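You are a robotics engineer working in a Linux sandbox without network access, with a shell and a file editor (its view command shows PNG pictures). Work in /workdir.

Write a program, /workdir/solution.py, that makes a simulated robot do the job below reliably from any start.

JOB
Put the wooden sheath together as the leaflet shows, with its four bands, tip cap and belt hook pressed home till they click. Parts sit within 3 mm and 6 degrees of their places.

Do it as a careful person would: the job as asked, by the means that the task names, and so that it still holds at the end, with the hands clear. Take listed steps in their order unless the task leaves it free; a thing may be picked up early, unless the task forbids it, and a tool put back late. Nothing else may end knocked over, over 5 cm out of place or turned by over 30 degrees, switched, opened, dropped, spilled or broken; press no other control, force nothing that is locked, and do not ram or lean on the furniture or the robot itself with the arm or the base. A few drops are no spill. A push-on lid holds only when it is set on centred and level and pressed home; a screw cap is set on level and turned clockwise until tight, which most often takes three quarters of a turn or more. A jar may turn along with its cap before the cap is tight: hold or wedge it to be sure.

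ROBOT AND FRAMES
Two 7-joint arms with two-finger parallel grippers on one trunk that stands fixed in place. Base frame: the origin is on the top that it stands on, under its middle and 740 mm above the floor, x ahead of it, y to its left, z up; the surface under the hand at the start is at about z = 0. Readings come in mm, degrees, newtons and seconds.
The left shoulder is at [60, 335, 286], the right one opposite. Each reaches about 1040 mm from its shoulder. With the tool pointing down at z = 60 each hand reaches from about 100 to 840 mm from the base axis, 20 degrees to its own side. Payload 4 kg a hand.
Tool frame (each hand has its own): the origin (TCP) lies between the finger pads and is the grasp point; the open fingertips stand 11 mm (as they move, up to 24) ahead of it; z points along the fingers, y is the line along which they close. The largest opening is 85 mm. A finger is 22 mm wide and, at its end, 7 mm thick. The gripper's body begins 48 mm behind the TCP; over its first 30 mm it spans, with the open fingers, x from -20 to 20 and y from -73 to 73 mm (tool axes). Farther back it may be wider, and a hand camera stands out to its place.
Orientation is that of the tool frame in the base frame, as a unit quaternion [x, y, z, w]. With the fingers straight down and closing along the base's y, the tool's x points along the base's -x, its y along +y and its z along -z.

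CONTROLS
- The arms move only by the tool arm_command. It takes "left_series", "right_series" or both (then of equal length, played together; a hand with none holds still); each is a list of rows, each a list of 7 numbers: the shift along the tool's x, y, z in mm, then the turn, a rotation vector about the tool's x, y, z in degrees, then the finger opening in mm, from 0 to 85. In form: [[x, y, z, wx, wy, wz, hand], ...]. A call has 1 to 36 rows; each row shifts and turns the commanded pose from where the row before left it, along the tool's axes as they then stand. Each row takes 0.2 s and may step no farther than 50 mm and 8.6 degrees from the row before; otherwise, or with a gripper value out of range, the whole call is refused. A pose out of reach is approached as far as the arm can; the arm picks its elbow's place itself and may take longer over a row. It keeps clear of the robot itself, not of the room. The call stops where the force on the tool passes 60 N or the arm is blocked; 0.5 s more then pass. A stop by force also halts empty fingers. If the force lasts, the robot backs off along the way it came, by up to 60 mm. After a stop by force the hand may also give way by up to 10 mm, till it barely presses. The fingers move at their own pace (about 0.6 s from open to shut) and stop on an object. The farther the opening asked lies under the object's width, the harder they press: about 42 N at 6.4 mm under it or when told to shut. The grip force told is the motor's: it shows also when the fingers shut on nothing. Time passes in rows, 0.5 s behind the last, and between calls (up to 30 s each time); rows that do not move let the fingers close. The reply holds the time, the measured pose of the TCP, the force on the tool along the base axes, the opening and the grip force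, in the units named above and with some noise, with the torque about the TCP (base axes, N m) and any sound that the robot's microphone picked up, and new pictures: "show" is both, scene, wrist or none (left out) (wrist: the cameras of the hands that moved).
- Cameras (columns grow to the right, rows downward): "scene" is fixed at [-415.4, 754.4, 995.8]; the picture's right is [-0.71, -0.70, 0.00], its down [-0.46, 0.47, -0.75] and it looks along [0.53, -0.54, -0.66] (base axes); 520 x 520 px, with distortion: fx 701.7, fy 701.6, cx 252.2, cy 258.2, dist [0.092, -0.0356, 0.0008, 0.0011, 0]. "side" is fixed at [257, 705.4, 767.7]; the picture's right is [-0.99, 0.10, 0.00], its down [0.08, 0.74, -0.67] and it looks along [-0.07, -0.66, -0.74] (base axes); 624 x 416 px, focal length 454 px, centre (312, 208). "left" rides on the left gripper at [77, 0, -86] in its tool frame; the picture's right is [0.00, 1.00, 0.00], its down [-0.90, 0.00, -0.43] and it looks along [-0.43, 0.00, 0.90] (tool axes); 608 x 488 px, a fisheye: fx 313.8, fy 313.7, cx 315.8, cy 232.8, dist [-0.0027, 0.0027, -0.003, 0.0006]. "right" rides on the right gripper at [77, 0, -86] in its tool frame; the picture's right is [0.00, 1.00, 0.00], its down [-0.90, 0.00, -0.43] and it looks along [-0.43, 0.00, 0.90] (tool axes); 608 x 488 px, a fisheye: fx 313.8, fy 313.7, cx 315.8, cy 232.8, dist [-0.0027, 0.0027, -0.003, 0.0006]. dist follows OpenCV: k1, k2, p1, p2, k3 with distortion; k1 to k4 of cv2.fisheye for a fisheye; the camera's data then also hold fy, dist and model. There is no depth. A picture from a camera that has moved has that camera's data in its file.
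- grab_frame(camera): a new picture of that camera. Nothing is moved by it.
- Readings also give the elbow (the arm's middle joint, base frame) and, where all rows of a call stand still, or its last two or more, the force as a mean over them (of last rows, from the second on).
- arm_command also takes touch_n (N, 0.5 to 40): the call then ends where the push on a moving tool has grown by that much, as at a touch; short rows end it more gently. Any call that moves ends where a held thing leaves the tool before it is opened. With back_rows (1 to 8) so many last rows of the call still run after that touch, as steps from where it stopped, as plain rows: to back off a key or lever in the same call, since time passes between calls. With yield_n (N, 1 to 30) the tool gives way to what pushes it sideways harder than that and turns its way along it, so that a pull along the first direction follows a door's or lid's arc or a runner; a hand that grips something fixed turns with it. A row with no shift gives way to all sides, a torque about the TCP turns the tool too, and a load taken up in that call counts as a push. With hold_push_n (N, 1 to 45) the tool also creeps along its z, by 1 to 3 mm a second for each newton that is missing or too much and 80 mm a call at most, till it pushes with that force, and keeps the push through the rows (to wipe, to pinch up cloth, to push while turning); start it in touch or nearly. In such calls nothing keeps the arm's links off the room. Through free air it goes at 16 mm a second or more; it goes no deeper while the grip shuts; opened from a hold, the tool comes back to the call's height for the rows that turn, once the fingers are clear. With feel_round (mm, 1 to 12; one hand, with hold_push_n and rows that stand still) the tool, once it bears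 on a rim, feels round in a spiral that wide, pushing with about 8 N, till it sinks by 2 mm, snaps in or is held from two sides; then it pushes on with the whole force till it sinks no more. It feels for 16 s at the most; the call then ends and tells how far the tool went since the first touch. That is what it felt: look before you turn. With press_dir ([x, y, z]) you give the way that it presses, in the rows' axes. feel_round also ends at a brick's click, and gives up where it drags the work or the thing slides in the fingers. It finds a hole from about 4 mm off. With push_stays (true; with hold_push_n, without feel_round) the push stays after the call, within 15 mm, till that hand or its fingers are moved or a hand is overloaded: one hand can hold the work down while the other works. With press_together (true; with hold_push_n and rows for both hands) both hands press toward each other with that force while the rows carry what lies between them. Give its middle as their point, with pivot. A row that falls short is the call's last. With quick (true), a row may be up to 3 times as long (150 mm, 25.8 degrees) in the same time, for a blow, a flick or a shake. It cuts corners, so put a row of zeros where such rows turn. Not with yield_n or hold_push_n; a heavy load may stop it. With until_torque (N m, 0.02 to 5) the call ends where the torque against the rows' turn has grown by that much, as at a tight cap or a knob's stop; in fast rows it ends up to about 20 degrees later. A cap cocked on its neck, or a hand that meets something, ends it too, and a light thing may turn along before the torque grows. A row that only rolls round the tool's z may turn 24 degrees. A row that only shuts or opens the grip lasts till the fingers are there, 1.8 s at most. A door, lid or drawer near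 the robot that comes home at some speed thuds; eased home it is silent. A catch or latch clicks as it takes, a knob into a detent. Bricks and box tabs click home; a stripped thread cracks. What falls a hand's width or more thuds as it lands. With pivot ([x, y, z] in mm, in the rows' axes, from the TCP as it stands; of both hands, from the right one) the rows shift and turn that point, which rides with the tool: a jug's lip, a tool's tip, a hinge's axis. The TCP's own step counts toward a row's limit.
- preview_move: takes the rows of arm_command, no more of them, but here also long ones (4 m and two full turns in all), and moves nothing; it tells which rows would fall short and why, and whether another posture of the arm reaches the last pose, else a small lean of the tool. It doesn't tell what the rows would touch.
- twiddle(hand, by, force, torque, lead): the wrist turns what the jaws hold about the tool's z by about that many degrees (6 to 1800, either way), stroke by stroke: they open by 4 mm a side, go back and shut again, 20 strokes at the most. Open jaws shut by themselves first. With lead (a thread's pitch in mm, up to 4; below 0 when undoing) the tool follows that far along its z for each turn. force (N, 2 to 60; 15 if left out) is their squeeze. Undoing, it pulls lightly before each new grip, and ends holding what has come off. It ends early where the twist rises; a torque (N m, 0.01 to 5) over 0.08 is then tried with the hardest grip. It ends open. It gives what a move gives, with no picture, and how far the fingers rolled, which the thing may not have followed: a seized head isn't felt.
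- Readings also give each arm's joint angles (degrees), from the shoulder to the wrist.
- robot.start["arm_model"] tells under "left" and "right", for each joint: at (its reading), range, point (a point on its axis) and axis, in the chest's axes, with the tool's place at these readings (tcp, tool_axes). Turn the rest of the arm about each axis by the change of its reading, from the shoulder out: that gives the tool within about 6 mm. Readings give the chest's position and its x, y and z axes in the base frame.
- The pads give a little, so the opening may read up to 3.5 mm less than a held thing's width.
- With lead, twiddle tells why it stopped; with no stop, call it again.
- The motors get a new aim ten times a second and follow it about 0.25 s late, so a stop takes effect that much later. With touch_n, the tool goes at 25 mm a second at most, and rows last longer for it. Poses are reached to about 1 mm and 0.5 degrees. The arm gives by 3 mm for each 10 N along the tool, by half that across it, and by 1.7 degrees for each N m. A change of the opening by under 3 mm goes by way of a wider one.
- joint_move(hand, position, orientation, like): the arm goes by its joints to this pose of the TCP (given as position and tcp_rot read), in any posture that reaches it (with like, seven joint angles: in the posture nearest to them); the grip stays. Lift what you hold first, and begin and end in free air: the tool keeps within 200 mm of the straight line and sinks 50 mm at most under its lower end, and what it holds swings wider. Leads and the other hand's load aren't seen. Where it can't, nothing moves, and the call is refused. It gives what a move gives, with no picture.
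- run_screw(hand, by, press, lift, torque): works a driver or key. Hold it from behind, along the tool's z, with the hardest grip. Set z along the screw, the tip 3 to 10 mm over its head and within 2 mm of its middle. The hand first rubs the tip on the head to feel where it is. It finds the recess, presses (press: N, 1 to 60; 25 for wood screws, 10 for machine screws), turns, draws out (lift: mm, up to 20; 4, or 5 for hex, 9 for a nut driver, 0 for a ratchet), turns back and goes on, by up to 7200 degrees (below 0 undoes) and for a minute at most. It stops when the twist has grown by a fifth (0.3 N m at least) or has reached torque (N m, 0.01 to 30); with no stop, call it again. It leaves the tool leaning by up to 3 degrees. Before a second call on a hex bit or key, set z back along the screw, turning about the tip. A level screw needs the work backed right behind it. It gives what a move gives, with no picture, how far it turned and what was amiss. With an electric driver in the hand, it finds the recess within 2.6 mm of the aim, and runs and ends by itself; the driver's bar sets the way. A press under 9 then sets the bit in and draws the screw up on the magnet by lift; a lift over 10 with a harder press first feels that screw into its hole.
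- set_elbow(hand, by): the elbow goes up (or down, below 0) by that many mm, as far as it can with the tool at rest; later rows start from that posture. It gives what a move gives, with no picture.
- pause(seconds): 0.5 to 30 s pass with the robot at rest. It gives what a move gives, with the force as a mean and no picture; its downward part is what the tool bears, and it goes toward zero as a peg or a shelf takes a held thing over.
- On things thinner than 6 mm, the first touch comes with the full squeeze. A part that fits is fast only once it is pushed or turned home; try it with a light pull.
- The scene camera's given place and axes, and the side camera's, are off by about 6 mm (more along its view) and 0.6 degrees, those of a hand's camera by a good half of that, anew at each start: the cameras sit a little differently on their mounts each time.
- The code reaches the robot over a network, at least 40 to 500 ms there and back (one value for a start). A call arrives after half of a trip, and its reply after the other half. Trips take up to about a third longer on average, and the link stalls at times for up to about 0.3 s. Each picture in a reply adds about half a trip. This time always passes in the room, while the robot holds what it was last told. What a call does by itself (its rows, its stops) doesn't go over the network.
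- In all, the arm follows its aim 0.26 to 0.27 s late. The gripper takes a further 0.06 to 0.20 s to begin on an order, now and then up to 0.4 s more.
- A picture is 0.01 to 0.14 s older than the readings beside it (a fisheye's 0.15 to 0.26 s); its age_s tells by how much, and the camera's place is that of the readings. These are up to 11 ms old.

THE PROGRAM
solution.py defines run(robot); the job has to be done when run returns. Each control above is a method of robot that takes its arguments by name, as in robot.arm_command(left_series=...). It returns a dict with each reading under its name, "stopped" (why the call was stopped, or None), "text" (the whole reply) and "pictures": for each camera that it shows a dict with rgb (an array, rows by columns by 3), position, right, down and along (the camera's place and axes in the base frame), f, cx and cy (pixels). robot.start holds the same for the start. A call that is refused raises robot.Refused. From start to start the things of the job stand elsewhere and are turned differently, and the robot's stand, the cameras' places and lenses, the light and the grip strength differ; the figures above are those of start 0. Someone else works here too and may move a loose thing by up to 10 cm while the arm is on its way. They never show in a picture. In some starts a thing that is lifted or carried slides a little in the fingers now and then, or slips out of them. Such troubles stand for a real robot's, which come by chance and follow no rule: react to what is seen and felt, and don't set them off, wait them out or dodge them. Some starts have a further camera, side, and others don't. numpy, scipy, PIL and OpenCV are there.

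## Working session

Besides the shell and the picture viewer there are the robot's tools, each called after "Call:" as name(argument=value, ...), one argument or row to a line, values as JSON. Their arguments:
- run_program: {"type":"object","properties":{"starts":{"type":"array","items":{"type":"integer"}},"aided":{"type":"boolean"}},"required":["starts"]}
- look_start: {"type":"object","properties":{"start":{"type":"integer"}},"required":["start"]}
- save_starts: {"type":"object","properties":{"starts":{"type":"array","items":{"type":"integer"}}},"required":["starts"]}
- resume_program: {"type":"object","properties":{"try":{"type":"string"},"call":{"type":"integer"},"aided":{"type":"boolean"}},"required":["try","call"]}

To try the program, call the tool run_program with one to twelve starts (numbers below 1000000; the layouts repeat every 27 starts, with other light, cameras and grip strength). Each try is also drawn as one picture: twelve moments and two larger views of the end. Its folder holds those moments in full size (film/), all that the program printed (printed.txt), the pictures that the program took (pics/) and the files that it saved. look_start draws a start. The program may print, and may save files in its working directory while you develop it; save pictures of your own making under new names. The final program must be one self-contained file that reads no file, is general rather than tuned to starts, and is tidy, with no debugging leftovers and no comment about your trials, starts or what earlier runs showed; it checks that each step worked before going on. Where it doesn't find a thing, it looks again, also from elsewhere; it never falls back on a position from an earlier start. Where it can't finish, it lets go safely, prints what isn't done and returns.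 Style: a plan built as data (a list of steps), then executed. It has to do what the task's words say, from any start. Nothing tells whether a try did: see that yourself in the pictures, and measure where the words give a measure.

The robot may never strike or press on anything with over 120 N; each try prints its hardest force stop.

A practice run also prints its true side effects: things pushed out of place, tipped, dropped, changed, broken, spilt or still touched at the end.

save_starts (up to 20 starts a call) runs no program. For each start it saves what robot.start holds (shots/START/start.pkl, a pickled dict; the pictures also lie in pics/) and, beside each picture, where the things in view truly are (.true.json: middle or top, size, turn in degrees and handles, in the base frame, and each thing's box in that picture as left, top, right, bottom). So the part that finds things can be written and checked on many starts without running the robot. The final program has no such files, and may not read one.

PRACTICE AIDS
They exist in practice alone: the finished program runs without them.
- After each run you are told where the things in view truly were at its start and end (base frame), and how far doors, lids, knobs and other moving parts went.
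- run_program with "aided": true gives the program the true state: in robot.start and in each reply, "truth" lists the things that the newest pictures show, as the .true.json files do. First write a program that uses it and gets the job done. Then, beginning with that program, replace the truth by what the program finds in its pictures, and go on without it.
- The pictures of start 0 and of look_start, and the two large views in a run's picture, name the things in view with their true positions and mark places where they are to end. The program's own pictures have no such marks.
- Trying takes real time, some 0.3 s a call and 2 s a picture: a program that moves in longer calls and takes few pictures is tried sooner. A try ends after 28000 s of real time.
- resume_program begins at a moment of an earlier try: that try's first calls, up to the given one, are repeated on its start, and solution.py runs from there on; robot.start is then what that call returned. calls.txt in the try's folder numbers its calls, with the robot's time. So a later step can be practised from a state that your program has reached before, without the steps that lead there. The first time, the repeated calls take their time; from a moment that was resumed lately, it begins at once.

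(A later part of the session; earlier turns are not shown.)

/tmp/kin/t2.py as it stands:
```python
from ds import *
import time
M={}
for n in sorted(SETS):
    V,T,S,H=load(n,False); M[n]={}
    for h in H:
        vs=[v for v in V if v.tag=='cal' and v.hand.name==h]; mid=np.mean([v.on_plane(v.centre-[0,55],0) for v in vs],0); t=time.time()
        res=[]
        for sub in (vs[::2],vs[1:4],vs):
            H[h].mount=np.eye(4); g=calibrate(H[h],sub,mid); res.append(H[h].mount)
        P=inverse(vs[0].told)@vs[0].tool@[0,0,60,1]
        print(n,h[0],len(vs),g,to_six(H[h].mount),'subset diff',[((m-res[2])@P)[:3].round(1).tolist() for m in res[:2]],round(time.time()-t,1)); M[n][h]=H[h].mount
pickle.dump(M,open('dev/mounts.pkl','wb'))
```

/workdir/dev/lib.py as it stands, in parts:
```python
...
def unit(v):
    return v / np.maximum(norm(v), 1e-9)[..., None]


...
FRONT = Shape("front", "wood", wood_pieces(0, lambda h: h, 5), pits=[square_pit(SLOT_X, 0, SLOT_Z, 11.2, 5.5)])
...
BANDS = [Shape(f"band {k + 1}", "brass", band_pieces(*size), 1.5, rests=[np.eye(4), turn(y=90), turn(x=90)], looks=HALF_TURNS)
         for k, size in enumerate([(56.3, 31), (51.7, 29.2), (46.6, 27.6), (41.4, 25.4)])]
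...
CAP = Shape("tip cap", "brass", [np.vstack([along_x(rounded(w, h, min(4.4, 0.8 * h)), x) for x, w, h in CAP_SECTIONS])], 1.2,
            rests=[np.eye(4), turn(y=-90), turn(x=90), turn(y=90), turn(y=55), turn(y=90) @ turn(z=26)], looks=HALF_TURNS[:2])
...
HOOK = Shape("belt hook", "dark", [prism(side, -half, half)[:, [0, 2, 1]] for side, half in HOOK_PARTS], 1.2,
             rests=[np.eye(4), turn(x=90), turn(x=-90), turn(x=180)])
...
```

View /workdir/pics/a.png

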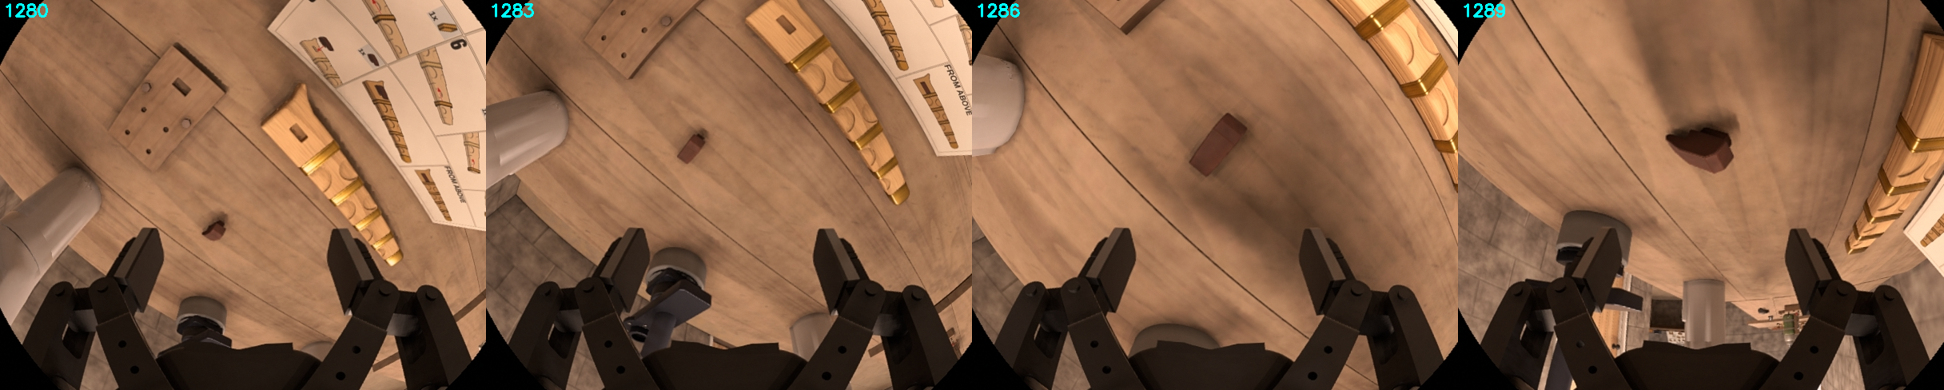

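```bash
cd /workdir; export OMP_NUM_THREADS=1; cat > dev/rests.py <<'E'
import sys; sys.path.insert(0,'/workdir/dev')
from lib import *
from scipy.spatial import Delaunay
np.set_printoptions(suppress=True,precision=2,linewidth=150)
def com(shape):
    rng=np.random.default_rng(0); lo,hi=shape.points.min(0),shape.points.max(0); P=rng.uniform(lo,hi,(200000,3)); ins=np.zeros(len(P),bool)
    for pl in shape.planes: ins|=(P@pl[:,:3].T+pl[:,3]).max(1)<0
    return P[ins].mean(0)
for sh in (HOOK,CAP,BANDS[0],FRONT):
    c=com(sh); H=ConvexHull(sh.points); print(sh.name,c)
    eq=H.equations.round(4); 
    for e in np.unique(eq,axis=0):
        idx=np.unique(H.simplices[(eq==e).all(1)]); P=sh.points[idx]; n=e[:3]
        u=unit(np.cross(n,[.3,.5,.8])); v=np.cross(n,u); Q=np.c_[P@u,P@v]; h=ConvexHull(Q); m=-(h.equations[:,:2]@[c@u,c@v]+h.equations[:,2]).max()
        d=-(n@c+e[3])
        if m>-1: print('  down',n,'margin %.1f height %.1f tipangle %.0f  middle z %.1f'%(m,d,np.degrees(np.arctan2(m,d)),-(n@sh.middle+e[3])), 'known' if any(-(r[2,:3])@n>0.995 for r in [r@l for r in sh.rests for l in sh.looks]) else '')
E
python dev/rests.py; cat src/75_joining.py
```

```text
belt hook [ 2.86 -0.02  7.06]
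  down [-1.    0.   -0.03] margin 4.8 height 19.5 tipangle 14  middle z 24.7 
  down [-0.81 -0.   -0.59] margin 3.6 height 19.8 tipangle 10  middle z 22.4 
  down [-0.73 -0.21 -0.65] margin -0.9 height 20.5 tipangle -2  middle z 22.6 
  down [-0.73  0.21 -0.65] margin -0.9 height 20.5 tipangle -3  middle z 22.6 
  down [-0.06 -0.    1.  ] margin 7.3 height 9.9 tipangle 36  middle z 12.9 known
  down [-0. -1.  0.] margin 7.1 height 8.8 tipangle 39  middle z 8.8 known
  down [ 0. -0. -1.] margin 4.5 height 15.7 tipangle 16  middle z 13.0 known
  down [-0.  1.  0.] margin 7.1 height 8.8 tipangle 39  middle z 8.8 known
  down [ 0.64  0.   -0.76] margin 4.6 height 16.6 tipangle 16  middle z 11.2 
tip cap [15.08 -0.04  0.01]
  down [-1.  0.  0.] margin 11.9 height 15.1 tipangle 38  middle z 17.1 known
  down [ 0.01 -1.   -0.  ] margin 4.8 height 17.3 tipangle 16  middle z 17.3 known
  down [0.01 1.   0.  ] margin 4.8 height 17.4 tipangle 16  middle z 17.3 known
  down [ 0.04  0.   -1.  ] margin 4.5 height 11.4 tipangle 22  middle z 11.3 known
  down [ 0.04 -0.    1.  ] margin 4.5 height 11.4 tipangle 22  middle z 11.3 known
  down [ 0.3  -0.95  0.  ] margin 0.5 height 17.9 tipangle 2  middle z 17.4 
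  down [0.3  0.95 0.  ] margin 0.5 height 18.0 tipangle 2  middle z 17.4 
  down [ 0.69 -0.72 -0.  ] margin 1.8 height 19.1 tipangle 5  middle z 17.7 
  down [0.69 0.72 0.  ] margin 1.9 height 19.2 tipangle 6  middle z 17.7 
  down [ 0.88 -0.   -0.47] margin -0.3 height 19.0 tipangle -1  middle z 17.2 
  down [0.88 0.   0.47] margin -0.3 height 19.0 tipangle -1  middle z 17.2 
  down [ 0.93 -0.38  0.  ] margin 2.2 height 19.6 tipangle 6  middle z 17.7 known
  down [ 0.93  0.38 -0.  ] margin 2.2 height 19.6 tipangle 6  middle z 17.7 known
  down [ 0.94 -0.33 -0.09] margin -0.2 height 19.7 tipangle -1  middle z 17.7 
  down [ 0.94 -0.33  0.09] margin -0.2 height 19.7 tipangle -1  middle z 17.7 
  down [ 0.94  0.33 -0.09] margin -0.2 height 19.7 tipangle -1  middle z 17.7 
  down [0.94 0.33 0.09] margin -0.2 height 19.7 tipangle -1  middle z 17.7 
  down [ 0.94 -0.23 -0.23] margin 0.6 height 19.7 tipangle 2  middle z 17.8 
  down [ 0.94 -0.23  0.23] margin 0.5 height 19.7 tipangle 2  middle z 17.8 
  down [ 0.94  0.23 -0.23] margin 0.5 height 19.8 tipangle 1  middle z 17.8 
  down [0.94 0.23 0.23] margin 0.5 height 19.8 tipangle 1  middle z 17.8 
  down [ 1. -0.  0.] margin 4.4 height 19.2 tipangle 13  middle z 17.1 known
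band 1 [-0.01 -0.24  0.17]
  down [-1. -0.  0.] margin 15.3 height 7.3 tipangle 64  middle z 7.3 known
  down [-0. -1. -0.] margin 7.3 height 27.9 tipangle 15  middle z 28.1 known
  down [ 0. -0. -1.] margin 7.3 height 15.7 tipangle 25  middle z 15.5 known
  down [-0. -0.  1.] margin 7.3 height 15.3 tipangle 26  middle z 15.5 known
  down [0. 1. 0.] margin 7.3 height 28.4 tipangle 14  middle z 28.1 known
  down [ 1. -0.  0.] margin 15.3 height 7.4 tipangle 64  middle z 7.3 known
front [132.74   0.51   7.74]
  down [-1.  -0.1 -0. ] margin 4.9 height 135.0 tipangle 2  middle z 166.8 
  down [ 0.  0. -1.] margin 26.8 height 7.7 tipangle 74  middle z 9.2 known
  down [ 0.03 -0.    1.  ] margin 2.0 height 8.9 tipangle 13  middle z 6.6 
  down [ 0.04 -1.    0.  ] margin 1.3 height 26.8 tipangle 3  middle z 32.4 
  down [0.08 1.   0.  ] margin 2.0 height 31.8 tipangle 4  middle z 22.5 
# ---------------------------------------------------------------- pegs, front and hook: what goes in from above

PEG_SEATS = [shift(x, y, 12) for x, y in HOLES]
FRONT_SEAT = shift(z=BACK_HEIGHT)
HOOK_SEAT = shift(SLOT_X, 0, BACK_HEIGHT + SLOT_Z)


def sink(bench, hand, seat, depth, force):
    """Lower the held part into its seat on the body; where it lands on a rim, try a little aside, and at last feel round."""
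    tool, clicks = bench.body.pose @ seat @ inverse(hand.load.seat), bench.rig.clicks

    def is_in():
        if not hand.has_load():
            raise Trouble(f"the {hand.load.shape.name} slipped out of the fingers")
        return bench.rig.clicks > clicks or hand.tool[2, 3] - tool[2, 3] < 2.5

    if hand.move(shift(z=depth + 4) @ tool, 8, touch_n=4):
        raise Trouble(f"the {hand.load.shape.name} met something over its place")
    for aside in [(0, 0), *circle(1.0, 5)[[0, 2, 4, 1, 3]], (0, 0)]:
        hand.rise(max(tool[2, 3] + depth + 2 - hand.tool[2, 3], 0), 2)
        hand.settle(shift(*aside, depth + 2) @ tool, 0.35)
        hand.rise(-depth - 3, 1.5, touch_n=force / 2)
        if is_in():
            return
    down = [float(value) for value in -hand.tool[2, :3]]
    bench.rig.play({hand: hand.tool[None]}, still=2, hold_push_n=force, feel_round=4, press_dir=down)
    if not is_in():
        hand.rise(depth + 6, 5)
        raise Trouble(f"the {hand.load.shape.name} did not go in")


def bring_over(bench, thing, seats, aside=0.0):
    """Fetch a part, bring it over the easiest of some seats and look at it and the body from there; gives grasp and seat."""
    locate(bench, bench.body, thing)
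    end = fetch(bench, thing, ends_at(bench, thing, [bench.body.pose @ seat for seat in seats]))
    on_body = inverse(bench.body.pose) @ end.pose
    tools = [bench.body.pose @ shift(y=side * aside) @ on_body @ inverse(thing.seat) for side in (1, -1)]
    if not aside or not bench.go(end.hand, shift(z=HOVER) @ tools[1]):
        bench.hover(end.hand, tools[0])
    view = end.hand.picture()
    look_in_hand(bench, end.hand, [view])
    confirm(bench, bench.body, view)
    return end, on_body


def clear_back(bench):
    """Find the front; if it has fallen onto the back, lay it aside."""
    body, front = bench.body, bench.front
    if front.lost:
        body.lose()
        locate(bench, front)
    if not lies_flat(front):
        beneath = shift(*front.pose[:2, 3]) @ turn(z=heading(front.pose))
        end = fetch(bench, front, [Grasp(hand, hold, front.pose) for hand, hold in itertools.product(bench.hands, HOLDS[FRONT])])
        body.pose = beneath if body.lost else body.pose
        stow(bench, end.hand)
        body.lose()


def free_holes(bench):
    taken = [peg.seat[:3, 3] for peg in bench.pegs if peg.carrier is bench.body]
    return [seat for seat in PEG_SEATS if all(norm(seat[:3, 3] - place) > 5 for place in taken)]


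def count_pegs(bench):
    """Look slantwise at the back, so that a peg's upper half shows beside its hole, and note which holes have one."""
    view, body = look_at_body(bench, 30, next(bench.glances)), bench.body
    for seat in PEG_SEATS:
        pose = body.pose @ seat
        support = max(fit(PEG_TOP, pose @ turn(*lean), [view], reaches=(3, 2))[1] for lean in [(0, 0), *circle(10, 6)])
        there = [peg for peg in bench.pegs if not peg.lost and norm(peg.middle - pose[:3, 3]) < 4]
        if there and support < 0.73 and view.shows(placed(pose, PEG_TOP.points)).all():
            there[0].lose()
        elif not there and support > 0.8 and (lost := missing(bench.pegs)):
            lost[0].carrier, lost[0].seat, lost[0].lost = body, seat, False


def set_peg(bench):
    """Put one more peg in: first those that stand about on the back, last those that lie or have to be looked for."""
    peg = min((peg for peg in bench.pegs if peg.carrier is not bench.body), key=lambda peg: (peg.lost, peg.lost or -peg.middle[2]))
    if peg.lost:
        count_pegs(bench)
    if peg.carrier is bench.body:
        return
    end, seat = bring_over(bench, peg, free_holes(bench))
    sink(bench, end.hand, seat, 7, 8)
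    let_go(end.hand, end.opening, bench.body)
    peg.seat = seat
    end.hand.rise(HOVER, 12)


def set_front(bench):
    count_pegs(bench)
    if free_holes(bench):
        raise Trouble("a peg does not stand in its hole")
    end, seat = bring_over(bench, bench.front, [FRONT_SEAT], aside=65)
    end.hand.move(shift(z=HOVER) @ bench.body.pose @ seat @ inverse(bench.front.seat), 15)
    sink(bench, end.hand, seat, 9, 8)
    let_go(end.hand, end.opening, bench.body)
    end.hand.rise(HOVER, 12)
    bench.body.shape, bench.stand_chosen = SHEATH, False
    bench.things = [thing for thing in bench.things if thing.carrier is not bench.body]
    confirm(bench, bench.body, end.hand.picture())


def press_down(hand, force):
    """Press down gently with up to this force and ease off again."""
    hand.rise(-12, 0.7, touch_n=force)
    hand.rise(max(hand.reading("force")[2], 0) / 3, 0.7)


def set_hook(bench):
    end, seat = bring_over(bench, bench.hook, [HOOK_SEAT])
    hand, hook, clicks = end.hand, bench.hook, bench.rig.clicks
    sink(bench, hand, seat, 9, 8)
    if bench.rig.clicks == clicks:
        press_down(hand, 10)
    let_go(hand, end.opening, bench.body)
    hook.seat = seat
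    hook.clicked = hook.home = bench.rig.clicks > clicks
    hand.rise(HOVER, 12)


def press_hook(bench):
    """Press on the hook's back with the shut fingers."""
    look_over(bench)
    hook, room = bench.hook, bench.room()
    if hook.carrier is not bench.body:
        return
    tools = np.array([grip_pose(placed(hook.pose, (0, 0, 19)), yaw, lean, 0) for yaw in YAWS for lean in (0, -15, 15)])
    costs = np.array([grasp_costs(bench, room, hand, tools, 0)[0] + 3 * (1 + tools[:, 2, 2]) for hand in bench.hands])
    side, i = np.unravel_index(costs.argmin(), costs.shape)
    hand = bench.hands[side]
    hand.opening = 0.0
    bench.hover(hand, tools[i])
    confirm(bench, bench.body, hand.picture())
    hand.settle(shift(z=2) @ tools[i], 0.7, 10)
    clicks = bench.rig.clicks
    press_down(hand, 12 if hook.clicked else 20)
    hand.rise(HOVER, 12)
    hook.clicked = hook.home = hook.clicked or bench.rig.clicks > clicks
    if not hook.home:
        hook.ride(None)
        raise Trouble("the belt hook did not click home")
```

```bash
cd /workdir; cat dev/t2.py; cat dev/trace.py; cat dev/capv.py; cat dev/ed.py
```

```text
from fv import *
import glob
for run in sorted(glob.glob('/workdir/runs/03[5-8]_*')):
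    try: F=fits(run.split('/')[-1])
    except: continue
    L=open(run+'/trace.txt').read().split('\n')
    for k,f in enumerate(F):
        if f['who']=='look_in_hand' and f['shape'] in sys.argv[1:]:
            sh,V,O=get(f); ax=f['axes']; out=[]; ss=[]
            for fr,re_,dz in (((0.5,0.03,0.1,0.03,1.0,0.1),(8,5,3,2),0),((3,0.1,3,0.1,3,0.1),(8,5,3,2,2),0),((3,0.1,3,0.1,3,0.1),(8,5,3,2,2),5)):
                p,s=fit(sh,shift(*dz*ax[:3,2])@f['before'],V,fr,re_,others=O,axes=ax)
                d=ax[:3,:3].T@(placed(p@inverse(f['before']),ax[:3,3]+12*ax[:3,2])-ax[:3,3]-12*ax[:3,2]); r=ax[:3,:3].T@to_six(p@inverse(f['before']))[3:]
                out.append(f'{s:.2f} {d[0]:.1f} {d[2]:.1f} r{r[1]:.1f}'); ss.append((s,d[2]))
            i=next(i for i,l in enumerate(L) if f'fit#{k} ' in l); j=i; n=0
            while not re.search('TROUBLE|let_go',L[j]): n+='force' in L[j]; j+=1
            if max(s for s,_ in ss)>ss[0][0]+0.08 or 'TROUBLE' in L[j]: print(run[-12:].replace('start','').lstrip('s/'),k,f['shape'][-5:],f'lean {np.degrees(np.arcsin(-ax[2,0])):.0f}',' | '.join(out),'stops',n,L[j][-22:] if 'TROUBLE' in L[j] else '')
import pickle as _pk, time as _tm, os as _os, sys as _sys
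from PIL import Image as _Im
np.set_printoptions(suppress=True, linewidth=200, precision=1, floatmode='fixed')
_LOG = open('trace.txt', 'w'); _N = [0]; _V = [0]; _B = [None]; _FITS = []; _RESUME = None; _PICS = {}; _HEARD = []; _VIEWS = []
_T = [0]; _CAP = [16, 3400]
class _Stop(BaseException): pass
def _log(*a, **k): print(*a, file=_LOG, flush=True, **k)
class _Rec:
    def __init__(s, r): s.r = r; s.start = r.start; s.Refused = r.Refused; s.truth = None
    def __getattr__(s, n):
        f = getattr(s.r, n)
        def g(**kw):
            out = f(**kw); _N[0] += 1
            if n == 'arm_command':
                how = {k: v for k, v in kw.items() if 'series' not in k}
                extra = [l.replace('the force on the tool changed by as much as was asked', 'force').replace('stopped in ', '').split('; the commanded')[0][:200] for l in out['text'].split('\n') if not l.startswith(('left_', 'right_', 'chest', 'time', 'left joints', 'right joints')) and 'joints allow' not in l and 'head pan' not in l]
                for h in ('left', 'right'):
                    if h + '_series' in kw and (how or extra or _V[0]):
                        _log('     ', _N[0], h[0], np.array(out[h + '_position']), 'F', np.array(out.get(h + '_mean force', out[h + '_force'])), 'T', (100 * np.array(out[h + '_ft_torque'])).round().astype(int), 'w', out[h + '_gripper_width'], 'touch' * ('touch_n' in how), extra or '')
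            elif n == 'preview_move' and 'short' in out['text']: _log('      preview', re.sub(r'row \d+(, \d+)+|would fall short|\(1 is at the shoulder\)', '', out['text'])[:110].replace('\n', ' '), _B[0].hands[int('right_series' in kw)].reading('joint angles').round().astype(int))
            elif n == 'joint_move': _log('  JOINT MOVE', kw['hand'], _B[0].hands[int('right' == kw['hand'])].reading('joint angles'), '->', np.array(out[kw['hand'] + '_joint angles']), f'@{_N[0]}')
            if n == 'grab_frame': _PICS[id(out['pictures'][kw['camera']]['rgb'])] = _N[0]
            _HEARD.extend(f'{w.strip()}@{_N[0]}' for w in re.findall(r'heard:(.*)', out['text']))
            if out.get('truth'): s.truth = out['truth']
            return out
        return g
def _wrap(name, tell=lambda *a, **k: ''):
    f = globals()[name]
    def g(*a, **k):
        _log(f'  {name} @{_N[0]}', tell(*a, **k)); return f(*a, **k)
    globals()[name] = g
def _g(g): return f'{g.hand.name} lean {np.degrees(np.arcsin(-g.tool[2, 0])):.0f} w{g.hold.width:.0f} open {g.opening:.0f} cost {g.cost:.1f} at {g.tool[:3, 3]} yaw {to_stance(g.tool)[3]:.0f}'
_wrap('take', lambda b, t, g: t.shape.name + ' ' + _g(g)); _wrap('put_down', lambda b, g: _g(g)); _wrap('sink'); _wrap('nudge', lambda b, t: t.shape.name); _wrap('make_room'); _wrap('snatch', lambda b, t: t.shape.name); _wrap('let_go', lambda h, *a: f'{h.name} F {h.reading("force")}'); _wrap('free_hands'); _wrap('start_afresh'); _wrap('press_down'); _wrap('lay_down'); _wrap('take_off'); _wrap('clear_stand'); _wrap('move_away', lambda b, t, *a: t.shape.name); _wrap('find_perched'); _wrap('stow'); _wrap('push_home'); _wrap('take_stock', lambda b, *a: [t.shape.name for t in missing(b.things)])
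_wrap('shove', lambda b, w, f: f'{f} from {place_on_sheath(b, w.load)}'); _wrap('slide_along', lambda b, w, x, z: f'{place_on_sheath(b, w.load)} -> {x} {z}')
_settle = Hand.settle
def _s(h, goal, *a, **k):
    n = _N[0]; _settle(h, goal, *a, **k); _log(f'      settle x{_N[0] - n}', h.tool[:3, 3] - goal[:3, 3], to_six(h.tool @ inverse(goal))[3:])
Hand.settle = _s
_push = push_home
def push_home(*a):
    _V[0] = 1
    try: return _push(*a)
    finally: _V[0] = 0
_fit = fit
def fit(shape, pose, views, *a, **k):
    out = _fit(shape, pose, views, *a, **k); who = _sys._getframe(1).f_code.co_name
    if who not in ('recognise', 'find_leaflet', '<listcomp>', '<genexpr>', 'find_perched'):
        ax = k.get('axes', pose); d = ax[:3, :3].T @ (placed(out[0], shape.middle) - placed(pose, shape.middle)); r = ax[:3, :3].T @ to_six(out[0] @ inverse(pose))[3:]
        _log(f'    fit#{len(_FITS)} {who} {shape.name} support {out[1]:.2f} d', d, r, 'at', placed(out[0], shape.middle), f'{heading(out[0]):.2f}', end=' ')
        T = getattr(_B[0].rig.robot, 'truth', None)
        if T:
            t = min(T, key=lambda t: norm(np.array(t['centre']) - placed(out[0], shape.middle))); _log('T', np.array(t['centre']).astype(int), int(t['yaw']), t['tilt'], end='')
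        _log()
        _FITS.append(dict(who=who, shape=shape.name, before=pose, after=out[0], support=out[1], others=[(o.shape.name, o.pose) for o in k.get('others', ())], axes=ax,
                          views=[dict(id=id(v), rgb=v.rgb, focal=v.focal, centre=v.centre, fisheye=v.fisheye, bends=v.bends, pose=v.pose, tool=v.tool, opening=v.opening) for v in views[:2]]))
    return out
_recognise = recognise
def recognise(views, shape, near, floor, others, *a):
    out = _recognise(views, shape, near, floor, others, *a)
    if shape in (PEG, HOOK): _log(f'    recognise {shape.name} @{_N[0]}', near, f'{out[0]:.2f}', placed(out[1], shape.middle), f'yaw {heading(out[1]):.0f} up {out[1][2, 2]:.0f}')
    return out
_visit = visit
def visit(bench, views, spots, shapes, floor, count):
    out = _visit(bench, views, spots, shapes, floor, count)
    if len(shapes) > 1:
        for r in out: _log('    found', np.array([100 * s for s, _ in r]).round().astype(int), placed(r[0][1], shapes[0].middle))
    return out
_picture = Hand.picture
def _p(h):
    v = _picture(h); _VIEWS.append((_N[0], h.name, v.tool, v.opening, h.mount)); return v
Hand.picture = _p
_calibrate = calibrate
def calibrate(h, *a):
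    m = h.mount; g = _calibrate(h, *a); _log('    calibrate', h.name, len(a[0]), g, h.mount[:3, 3] - m[:3, 3], to_six(h.mount @ inverse(m))[3:] * 10); return g
_likeness = likeness
def likeness(view, shape, pose, *a):
    out = _likeness(view, shape, pose, *a); who = _sys._getframe(2).f_code.co_name
    if who == 'look_over' and shape is HOOK: _log(f'      likeness {shape.name} {out[0]:.2f}')
    return out
_look_over = look_over
def look_over(b):
    _look_over(b); _log('    home', [int(p.home) for p in b.brass], end=''); _log('    seats', np.array([p.seat[0, 3] - BRASS_SEATS[p.shape][0] for p in b.brass if p.carrier is b.body]))
_count_pegs = count_pegs
def count_pegs(b):
    _count_pegs(b); _log('    pegs', [p.carrier is b.body for p in b.pegs])
_SH = {s.name: s for s in (BACK, FRONT, SHEATH, PEG, CAP, HOOK, PLATE, LEAFLET, *BANDS)}
def _all(b): return [b.body, b.front, b.hook, *b.pegs, *b.brass, b.plate, b.leaflet]
def _save(b):
    A = _all(b)
    _pk.dump(dict(things=[(t.shape.name, t.seat, t.lost, t.home, A.index(t.carrier) if t.carrier in A else None, t in b.things) for t in A], mounts=[h.mount for h in b.hands], openings=[h.opening for h in b.hands], active=b.hands.index(b.active)), open(f'state_{_N[0]}.pkl', 'wb'))
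def _load(b, f):
    S = _pk.load(open(f, 'rb')); A = _all(b); _N[0] = int(f.split('_')[-1][:-4])
    for t, (n, seat, lost, home, c, _) in zip(A, S['things']): t.shape, t.seat, t.lost, t.home, t.clicked, t.carrier = _SH[n], seat, lost, home, home, None if c is None else A[c]
    b.things = [t for t, s in zip(A, S['things']) if s[-1]]; b.note_leaflet(b.leaflet.pose); b.rig.clicks = sum(t.home for t in A); b.stand_chosen = any(t.carrier is b.body for t in b.brass); b.surveyed = True; b.active = b.hands[S['active']]
    for h, m, o in zip(b.hands, S['mounts'], S['openings']): h.mount, h.opening = m, o
_make_plan = make_plan
def make_plan(bench):
    _B[0] = bench
    if _RESUME: _load(bench, _RESUME)
    plan = _make_plan(bench)
    for step in plan:
        def act(b, step=step, f=step.action):
            _log(f'== {step.name} @{_N[0]} t={b.rig.reply["time"]:.0f} cpu={_tm.process_time():.0f}')
            if b.surveyed: _save(b)
            try: f(b)
            except Exception as e:
                _log('  TROUBLE', e, f'@{_N[0]}'); _T[0] += 1
                if not isinstance(e, Trouble): import traceback; _log(traceback.format_exc()); _T[0] += 4
                if _T[0] > _CAP[0]: print(step.name, e, 'ABORT'); raise _Stop
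                raise
            if b.rig.reply["time"] > _CAP[1]: print(step.name, 'ABORT by time'); raise _Stop
        step.action = act
    return plan
_run = run
def run(robot):
    if _RESUME:
        robot.start.setdefault('pictures', {})
        if not all(h in robot.start['pictures'] for h in ('left', 'right')):
            for h in ('left', 'right'): robot.start['pictures'][h] = _pk.load(open('/workdir/shots/0/start.pkl', 'rb'))['pictures'][h]
    try: _run(_Rec(robot))
    except _Stop: pass
    finally:
        import cv2 as _c
        seen = {}
        for F in _FITS:
            for v in F['views']: v['rgb'] = seen.setdefault(id(v['rgb']), _c.imencode('.png', v['rgb'])[1])
        _pk.dump(_FITS, open('fits.pkl', 'wb')); _pk.dump((_VIEWS, {h.name: h.mount for h in _B[0].hands}), open('views.pkl', 'wb')); print('cpu', round(_tm.process_time()), 'heard', ' '.join(_HEARD))
_find_perched = find_perched
def find_perched(*a):
    p = _find_perched(*a)
    if p is not None: _log('    perched', placed(p, FRONT.middle), Rotation.from_matrix(p[:3, :3]).as_euler('ZYX', degrees=True))
    return p
import sys; sys.path.insert(0,'/workdir/dev')
from fv import *
ims=[]
for a in sys.argv[1:]:
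    run,k=a.split(':'); k=int(k)
    F=fits(run); f=F[k]; g=F[k+1]; sh,V,O=get(f)
    for v in V:
        P=placed(f['after'],visible_outline(v,sh,f['after'],O)[0]); Q=placed(g['after'],visible_outline(v,CAP,g['after'],[])[0])
        ims.append(overlay(v,[P,Q],2,(placed(f['after'],(342,0,10)),85)).copy())
sheet(ims,'/workdir/pics/a.png',4)
def sub(f, a, b, n=1):
    s = open(f'/workdir/src/{f}.py').read(); assert s.count(a) >= 1, (f, a); open(f'/workdir/src/{f}.py', 'w').write(s.replace(a, b) if n == 0 else s.replace(a, b, n))
def cut(f, a, b, new):
    s = open(f'/workdir/src/{f}.py').read(); i = s.index(a); j = s.index(b, i + 1) if b else len(s); open(f'/workdir/src/{f}.py', 'w').write(s[:i] + new + s[j:])
```

```bash
cd /workdir; cat src/50_arms.py | sed -n 120,331p; cat src/60_bench.py
```

```text
        fingers, body = (placed(tools, skin) for skin in hand_skin(round(opening), round(closing_to)))
        free = np.minimum(self.wall_gap(body).min(-1), self.wall_gap(fingers).min(-1)) > 15
        return self.gap(fingers, wide=False), self.gap(fingers), np.where(free, self.gap(body), -1.0)


def link_line(a, b, count=8):
    return a[..., None, :] + (b - a)[..., None, :] * np.linspace(0, 1, count)[:, None]


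class Arm:
    """Another arm as an obstacle."""

    def __init__(self, side, tool, opening, elbow=None):
        elbow = elbow_of(side, tool, 15) if elbow is None else elbow
        self.hand = cKDTree(placed(tool, np.vstack(hand_skin(round(opening), round(opening)))))
        self.links = cKDTree(np.vstack([link_line(shoulder_of(side), elbow, 16), link_line(elbow, wrist_of(tool), 12)]))

    def gap(self, side, tools, opening):
        """How near an arm with these tool poses comes to this one."""
        def nearest(tree, points):
            return np.minimum(tree.query(points, distance_upper_bound=200)[0].min(-1), 200)

        fingers, body = hand_skin(round(opening), round(opening))
        skin = placed(tools, np.vstack([fingers[::6], body[::2]]))
        elbows = elbow_of(side, tools, 15)
        links = np.concatenate([link_line(shoulder_of(side), elbows), link_line(elbows, wrist_of(tools))], -2)
        return np.min([nearest(self.hand, skin), nearest(self.links, skin) - LINK_RADIUS,
                       nearest(self.hand, links) - LINK_RADIUS, nearest(self.links, links) - 2 * LINK_RADIUS], 0)


def sketch_ways(side, start, goal):
    """Ways from one tool pose to another, as stances: up, across and down. The lowest and straightest come first."""
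    first, last = to_stance(start), to_stance(goal)
    short = wrap(last[3] - first[3])
    chance = np.random.default_rng(0)
    detours = [None, (400, 60 * side, 0.5), (420, 260 * side, 0.5), (540, 0, 0.5), (330, -100 * side, 0.5), (290, 570 * side, 0.3)]
    detours += [(chance.uniform(200, 600), side * chance.uniform(-200, 450), chance.uniform()) for _ in range(25)]
    for detour in detours:
        for level, swing in itertools.product((0, 75, 110, 160, 230, 310, 380), (short, short - 360 * np.sign(short))):
            end = np.r_[last[:3], first[3] + swing, last[4:]]
            across = [np.r_[s[:2], max(s[2], level), s[3:]] for s in (first, end)]
            if detour:
                part_way = across[0] + (across[1] - across[0]) * detour[2]
                across.insert(1, np.r_[detour[:2], part_way[2:4], 0, 0])
            if level == 0 or level > min(first[2], last[2]):
                yield [first, *across, end]


def free_ways(room, other, side, start, goal, opening, load=None, headroom=18.0):
    """Those of the ways on which the arm stays in its range and clear of everything."""
    at_start, at_goal = other.gap(side, np.array([start, goal]), opening)
    arm_gap = min(at_start - 4, max(at_goal - 4, 4), 25)
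    for way in sketch_ways(side, start, goal):
        whole = np.vstack([[start], blend(way, 25, 8)])
        span, bend, twist = posture(side, whole)
        elbow_gap, rise = room.wall_gap(elbow_of(side, whole, 22)), upper_arm_rise(side, whole)
        limits = [(np.abs(twist), TWIST_LIMIT + 8), (-span, 4 - SPAN[0]), (span, SPAN[1] + 4), (bend, 112),
                  (-elbow_gap, -LINK_RADIUS), (rise, 83)]
        if np.abs(np.diff(twist)).max() > 90 or any(value.max() > max(limit, value[0] + 3) for value, limit in limits):
            continue
        high = blend([way[1], *way[1:-1]], 14, 5)
        _, fingers, body = room.hand_gaps(high, opening, opening)
        if fingers.min() < headroom or body.min() < headroom / 2:
            continue
        if load is not None and room.gap(placed(high, load)).min() < headroom / 2:
            continue
        if other.gap(side, whole, opening).min() > arm_gap:
            yield way


# ---------------------------------------------------------------- driving the robot

class Hand:
    """One hand: its readings, its moves and its pictures."""

    def __init__(self, rig, name, side):
        self.rig, self.name, self.side = rig, name, side
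        self.opening = WIDE_OPEN
        self.mount = inverse(self.tool) @ View(rig.reply["pictures"][name]).pose      # the camera in the tool's frame
        self.load = None                        # the thing in the fingers
        self.grasp, self.gripped = None, 0.0    # how they took it, and how wide it was then

    def reading(self, what):
        return np.array(self.rig.reply[f"{self.name}_{what}"], float)

    @property
    def tool(self):
        pose = shift(*self.reading("position"))
        pose[:3, :3] = Rotation.from_quat(self.reading("tcp_rot")).as_matrix()
        return pose

    pose = tool

    @property
    def width(self):
        return float(self.reading("gripper_width"))

    @property
    def other(self):
        return next(hand for hand in self.rig.hands if hand is not self)

    def has_load(self):
        return self.load is not None and self.width > self.gripped - 2.5

    def as_obstacle(self):
        return Arm(self.side, self.tool, self.width, self.reading("elbow"))

    def rows(self, tools):
        steps = inverse(np.vstack([[self.tool], tools[:-1]])) @ tools
        return [[*map(float, to_six(step)), float(self.opening)] for step in steps]

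    def line_to(self, goal, step=25.0):
        first, last = to_stance(self.tool), to_stance(goal)
        last[3] = first[3] + wrap(last[3] - first[3])
        return blend([first, last], step, 6)

    def move(self, goal, step=25.0, **how):
        """Go straight to a tool pose; tells whether the move was stopped."""
        return self.rig.play({self: self.line_to(goal, step)}, **how)

    def rise(self, by, step=25.0, **how):
        return self.move(shift(z=by) @ self.tool, step, **how)

    def settle(self, goal, within=0.4, step=25.0):
        """Go to a tool pose and take out what is left of the error; the arm's joints stick a little, so it may take some goes."""
        aim = goal
        for attempt in range(8):
            if self.move(aim, step, still=1):
                raise Trouble(f"the {self.name} hand was stopped")
            error = to_six(inverse(self.tool) @ goal)
            if norm(error[:3] * (1, 1, 0.6)) < within + 0.07 * attempt and norm(error[3:]) < 0.6:
                return
            aim = self.tool @ from_six(0.7 * error)
        if norm(error[:3]) > 2.5:
            raise Trouble(f"the {self.name} hand fell short of its aim")

    def ease(self):
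        """Give way to what pushes on the hand, till hardly any force is left."""
        self.move(self.tool, still=2)
        for _ in range(4):
            force = self.reading("mean force")
            if norm(force) < 1.6:
                return
            self.move(shift(*0.6 * force) @ self.tool, 1.0, still=3)

    def grip(self, *openings):
        """Bring the fingers to some openings, one after the other."""
        self.opening = openings[-1]
        self.rig.send({self: [[0.0] * 6 + [float(opening)] for opening in np.repeat([*openings, self.opening], 2)]})

    def is_wound(self):
        """Whether the shoulder or the wrist has flipped over, which leaves the arm little room to move."""
        angles = self.reading("joint angles")
        return angles[1] < -5 or np.abs(angles[[0, 2, 4]]).max() > 125

    def swing_to(self, tool):
        """Go to a tool pose by the joints, into the arm's usual posture."""
        self.rig.take(self.rig.robot.joint_move(hand=self.name, position=tool[:3, 3].tolist(), like=USUAL_ANGLES,
                                                orientation=Rotation.from_matrix(tool[:3, :3]).as_quat().tolist()))

    def can_follow(self, way):
        tools = blend(way, 60, 20)
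        tools = tools[np.unique(np.linspace(0, len(tools) - 1, 36).round().astype(int))]
        return "fall short" not in self.rig.robot.preview_move(**{f"{self.name}_series": self.rows(tools)})["text"]

    def follow(self, way, room):
        """Drive along a way, in legs between which the elbow is kept up and off the wall; tells if it arrived."""
        tools = blend(way, 28 if self.load else 45, 8)
        leg = 6 if room.wall_gap(shoulder_of(self.side)) < 250 else 14
        for i in range(0, len(tools), leg):
            if self.rig.play({self: tools[i:i + leg]}, still=int(i + leg >= len(tools))):
                raise Trouble(f"the {self.name} arm was stopped on its way")
            self.tuck_elbow(room)
            if norm(self.tool[:3, 3] - tools[i:i + leg][-1, :3, 3]) > 8:
                return False
        return True

    def tuck_elbow(self, room):
        elbow = self.reading("elbow")
        below = elbow_of(self.side, self.tool, 0)[2] - elbow[2]
        if below > (10 if room.wall_gap(elbow) < LINK_RADIUS + 70 else 40):
            self.rig.take(self.rig.robot.set_elbow(hand=self.name, by=float(below)))

    def picture(self):
        return View(self.rig.robot.grab_frame(camera=self.name)["pictures"][self.name], self)


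class Rig:
    """The robot: both hands, its newest readings and what it has heard."""

    def __init__(self, robot):
        self.robot, self.reply = robot, robot.start
        self.clicks = self.pops = 0         # how often a part was heard to snap home, and to come loose
        self.hands = Hand(self, "left", 1), Hand(self, "right", -1)

    def take(self, reply):
        self.reply = reply
        heard = " ".join(re.findall(r"heard:(.*)", reply["text"]))
        self.clicks, self.pops = self.clicks + heard.count("snap"), self.pops + heard.count("pop")
        return reply["stopped"]

    def send(self, rows, **how):
        """Run some hands' rows, together; tells why they were stopped, if they were."""
        for i in range(0, max(map(len, rows.values())), 36):
            stopped = self.take(self.robot.arm_command(**{f"{hand.name}_series": rows[hand][i:i + 36] for hand in rows}, **how))
            if stopped:
                return stopped
        return None

    def play(self, ways, still=0, **how):
        """Move hands through tool poses, and then hold them still for some rows."""
        return self.send({hand: hand.rows(tools) + [[0.0] * 6 + [float(hand.opening)]] * still for hand, tools in ways.items()}, **how)
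# ---------------------------------------------------------------- the bench: what is where, and getting there

CAMERA_AT = np.array([77.0, 0.0, -86.0])                # in the tool's frame
GAZE = np.array([-np.sin(0.27), 0.0, np.cos(0.27)])     # the middle of what the fingers leave free
YAWS = np.arange(-180, 180, 15.0)
HOVER = 45.0                                            # how far over a grasp the hand waits and looks


class Bench:
    """The robot at its table, and what it knows of the things there."""

    def __init__(self, robot):
        self.rig = Rig(robot)
        self.hands = self.rig.hands
        self.active = self.hands[0]
        self.body, self.front, self.hook = Thing(BACK), Thing(FRONT), Thing(HOOK)
        self.pegs = [Thing(PEG) for _ in HOLES]
        self.brass = [Thing(shape) for shape in (*BANDS, CAP)]
        self.leaflet, self.plate = Thing(LEAFLET), Thing(PLATE)
        self.things = [self.body, self.front, self.hook, *self.pegs, *self.brass, self.plate]
        self.wall, self.parks, self.parked_arms = None, {}, {}
        self.setbacks = []          # hands and tool poses that led to trouble, each with what it costs to try again
        self.cornered = set()       # hands that found no way out of where they are
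        self.blocked = None         # a thing that the fingers could not get at
        self.doubted = []           # things that are looked for anew, though they are likely to be where they were
        self.glances = itertools.cycle((0, 20, -20))        # so that a second look at the pegs is not the same as the first
        self.surveyed = self.stand_chosen = self.squared = self.inspected = False

    def known(self, without=None):
        """The things whose place is known, less one thing or hand and all that moves with it."""
        gone = [without or self] + [thing for thing in self.things if thing.lost]
        return [thing for thing in self.things if not any(map(thing.moves_with, gone))]

    def loose(self):
        return [thing for thing in self.known() if not thing.carrier and thing is not self.plate]

    def room(self, without=None, graze=0.0, bare=False):
        """What the hands have to keep clear of, if bare only what stays; the plate is fixed, so they may be let graze it by some mm."""
        things = [thing for thing in self.known(without) if thing is self.plate or not bare]
        solids = [solid - graze * UP * (thing is self.plate) for thing in things for solid in thing.solids()]
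        return Room(solids + [placed(self.leaflet.pose, solid) for solid in LEAFLET_SOLIDS], self.wall)

    def note_leaflet(self, pose):
        """The leaflet stands before the wall, which runs along the table; the hands wait clear of both."""
        self.leaflet.pose = pose
        normal = turn(z=90 * round(heading(pose) / 90))[:3, 1]
        self.wall = normal, max((placed(pose, LEAFLET_SOLIDS[0]) @ normal).max(), 410.0)
        room = self.room()
        for hand in self.hands:
            wrists = [(490, 420, 0), (450, 540, 0), (470, 150, -60), (460, 110, -60), (440, 60, -60)]
            tools = np.array([shift(x, y * hand.side, 655) @ pointing(180, lean) @ shift(z=WRIST_TO_TCP) for x, y, lean in wrists])
            free = room.in_reach(hand.side, tools) & (room.hand_gaps(tools, WIDE_OPEN, WIDE_OPEN)[2] > 0)
            self.parks[hand] = tools[free.argmax()]
            self.parked_arms[hand] = Arm(hand.side, self.parks[hand], WIDE_OPEN)

    def free_spot(self, hand):
        """A spot of the table that is in a hand's easy reach and far from the wall."""
        normal = self.wall[0]
        return np.array([330.0, -30 * hand.side, 0]) if abs(normal[0]) > 0.5 else np.array([420.0, -100 * normal[1], 0])

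    def travel(self, hand, goal):
        """Bring a hand to a tool pose through free air; tells whether there was a way."""
        room, opening = self.room(hand), hand.width if hand.load else max(hand.width, hand.opening)
        load = [placed(inverse(hand.tool) @ thing.pose, thing.shape.skin) for thing in self.known() if thing.moves_with(hand)]
        ways = free_ways(room, hand.other.as_obstacle(), hand.side, hand.tool, goal, opening, np.vstack(load) if load else None)
        for way in itertools.islice(ways, 0, 18, 3):
            if hand.can_follow(way):
                return hand.follow(way, room)
        return False

    def park(self, hand):
        if norm(hand.tool[:3, 3] - self.parks[hand][:3, 3]) < 20 or self.travel(hand, self.parks[hand]):
            return
        if not (self.travel(hand.other, self.parks[hand.other]) and self.travel(hand, self.parks[hand])):
            self.cornered.add(hand)
            raise Trouble(f"the {hand.name} hand found no way to its waiting place")

    def go(self, hand, goal):
        """Travel with the other hand out of the way, unless it is at work too."""
        if not hand.other.load:
            self.park(hand.other)
        self.active = hand
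        return self.travel(hand, goal)

    def hover(self, hand, tool):
        """Bring a hand over a tool pose; where there is no way, that pose is avoided from then on, and less so the load's grasp."""
        if not self.go(hand, shift(z=HOVER) @ tool):
            self.setbacks.append((hand, tool, 30))
            if hand.load:
                self.setbacks.append((hand, hand.grasp.tool, 2))
            raise NoWay(f"the {hand.name} hand found no free way")

    def unwind(self):
        """Bring an arm that is wound up or cornered back to its usual posture, high over a free spot."""
        for hand in [hand for hand in self.hands if self.wall and (hand.is_wound() or hand in self.cornered)]:
            tools = [shift(*self.free_spot(hand)[:2], 220) @ pointing(yaw, 0) for yaw in YAWS[::4]]
            tools.sort(key=lambda tool: abs(posture(hand.side, tool)[2]))
            self.cornered.discard(hand)
            if not any(self.go(hand, tool) for tool in tools[:5]):
                hand.rise(max(220 - hand.tool[2, 3], 0))
            hand.swing_to(tools[0])

    def other_arm(self, hand):
        return hand.other.as_obstacle() if hand.other.load else self.parked_arms[hand.other]

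    def look(self, target, distance, lean=-15.0, yaw=None, hands=None, headroom=40.0):
        """Take a picture of a point from about this distance, lean and yaw; None if no hand gets there."""
        room, options = self.room(), []
        stances = np.array(list(itertools.product(YAWS, (-45, -30, -15, 0, 15, 30))), float)
        tools = np.array([shift(*target) @ pointing(*stance) for stance in stances]) @ shift(*-(CAMERA_AT + distance * GAZE))
        sight = link_line(placed(tools, CAMERA_AT[None])[:, 0], target + (0, 0, 45), 20)
        for hand in hands or [hand for hand in self.hands if not hand.load]:
            cost = np.abs(stances[:, 1] - lean) / 15 + strain(hand.side, tools) + 1.2 * (hand is not self.active)
            if yaw is None:
                cost += np.abs(wrap(stances[:, 0] - to_stance(hand.tool)[3])) / 150
            else:
                cost += np.abs(wrap(2 * (stances[:, 0] - yaw[0])) / 2 if yaw[1] else wrap(stances[:, 0] - yaw[0])) / 20
            good = np.flatnonzero(room.in_reach(hand.side, tools) & (room.gap(sight) > 0))
            options += [(cost[i], hand.side, i) for i in good]
        failures = 0
        for _, side, i in sorted(options):
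            hand = self.hands[side < 0]
            _, fingers, body = room.hand_gaps(tools[i], WIDE_OPEN, WIDE_OPEN)
            if min(fingers, body) < 20 or tools[i, 2, 3] < headroom + 20 or self.other_arm(hand).gap(side, tools[i], WIDE_OPEN) < 35:
                continue
            hand.opening = WIDE_OPEN
            if self.go(hand, tools[i]):
                return hand.picture()
            failures += 1
            if failures > 4:
                break
        return None
```

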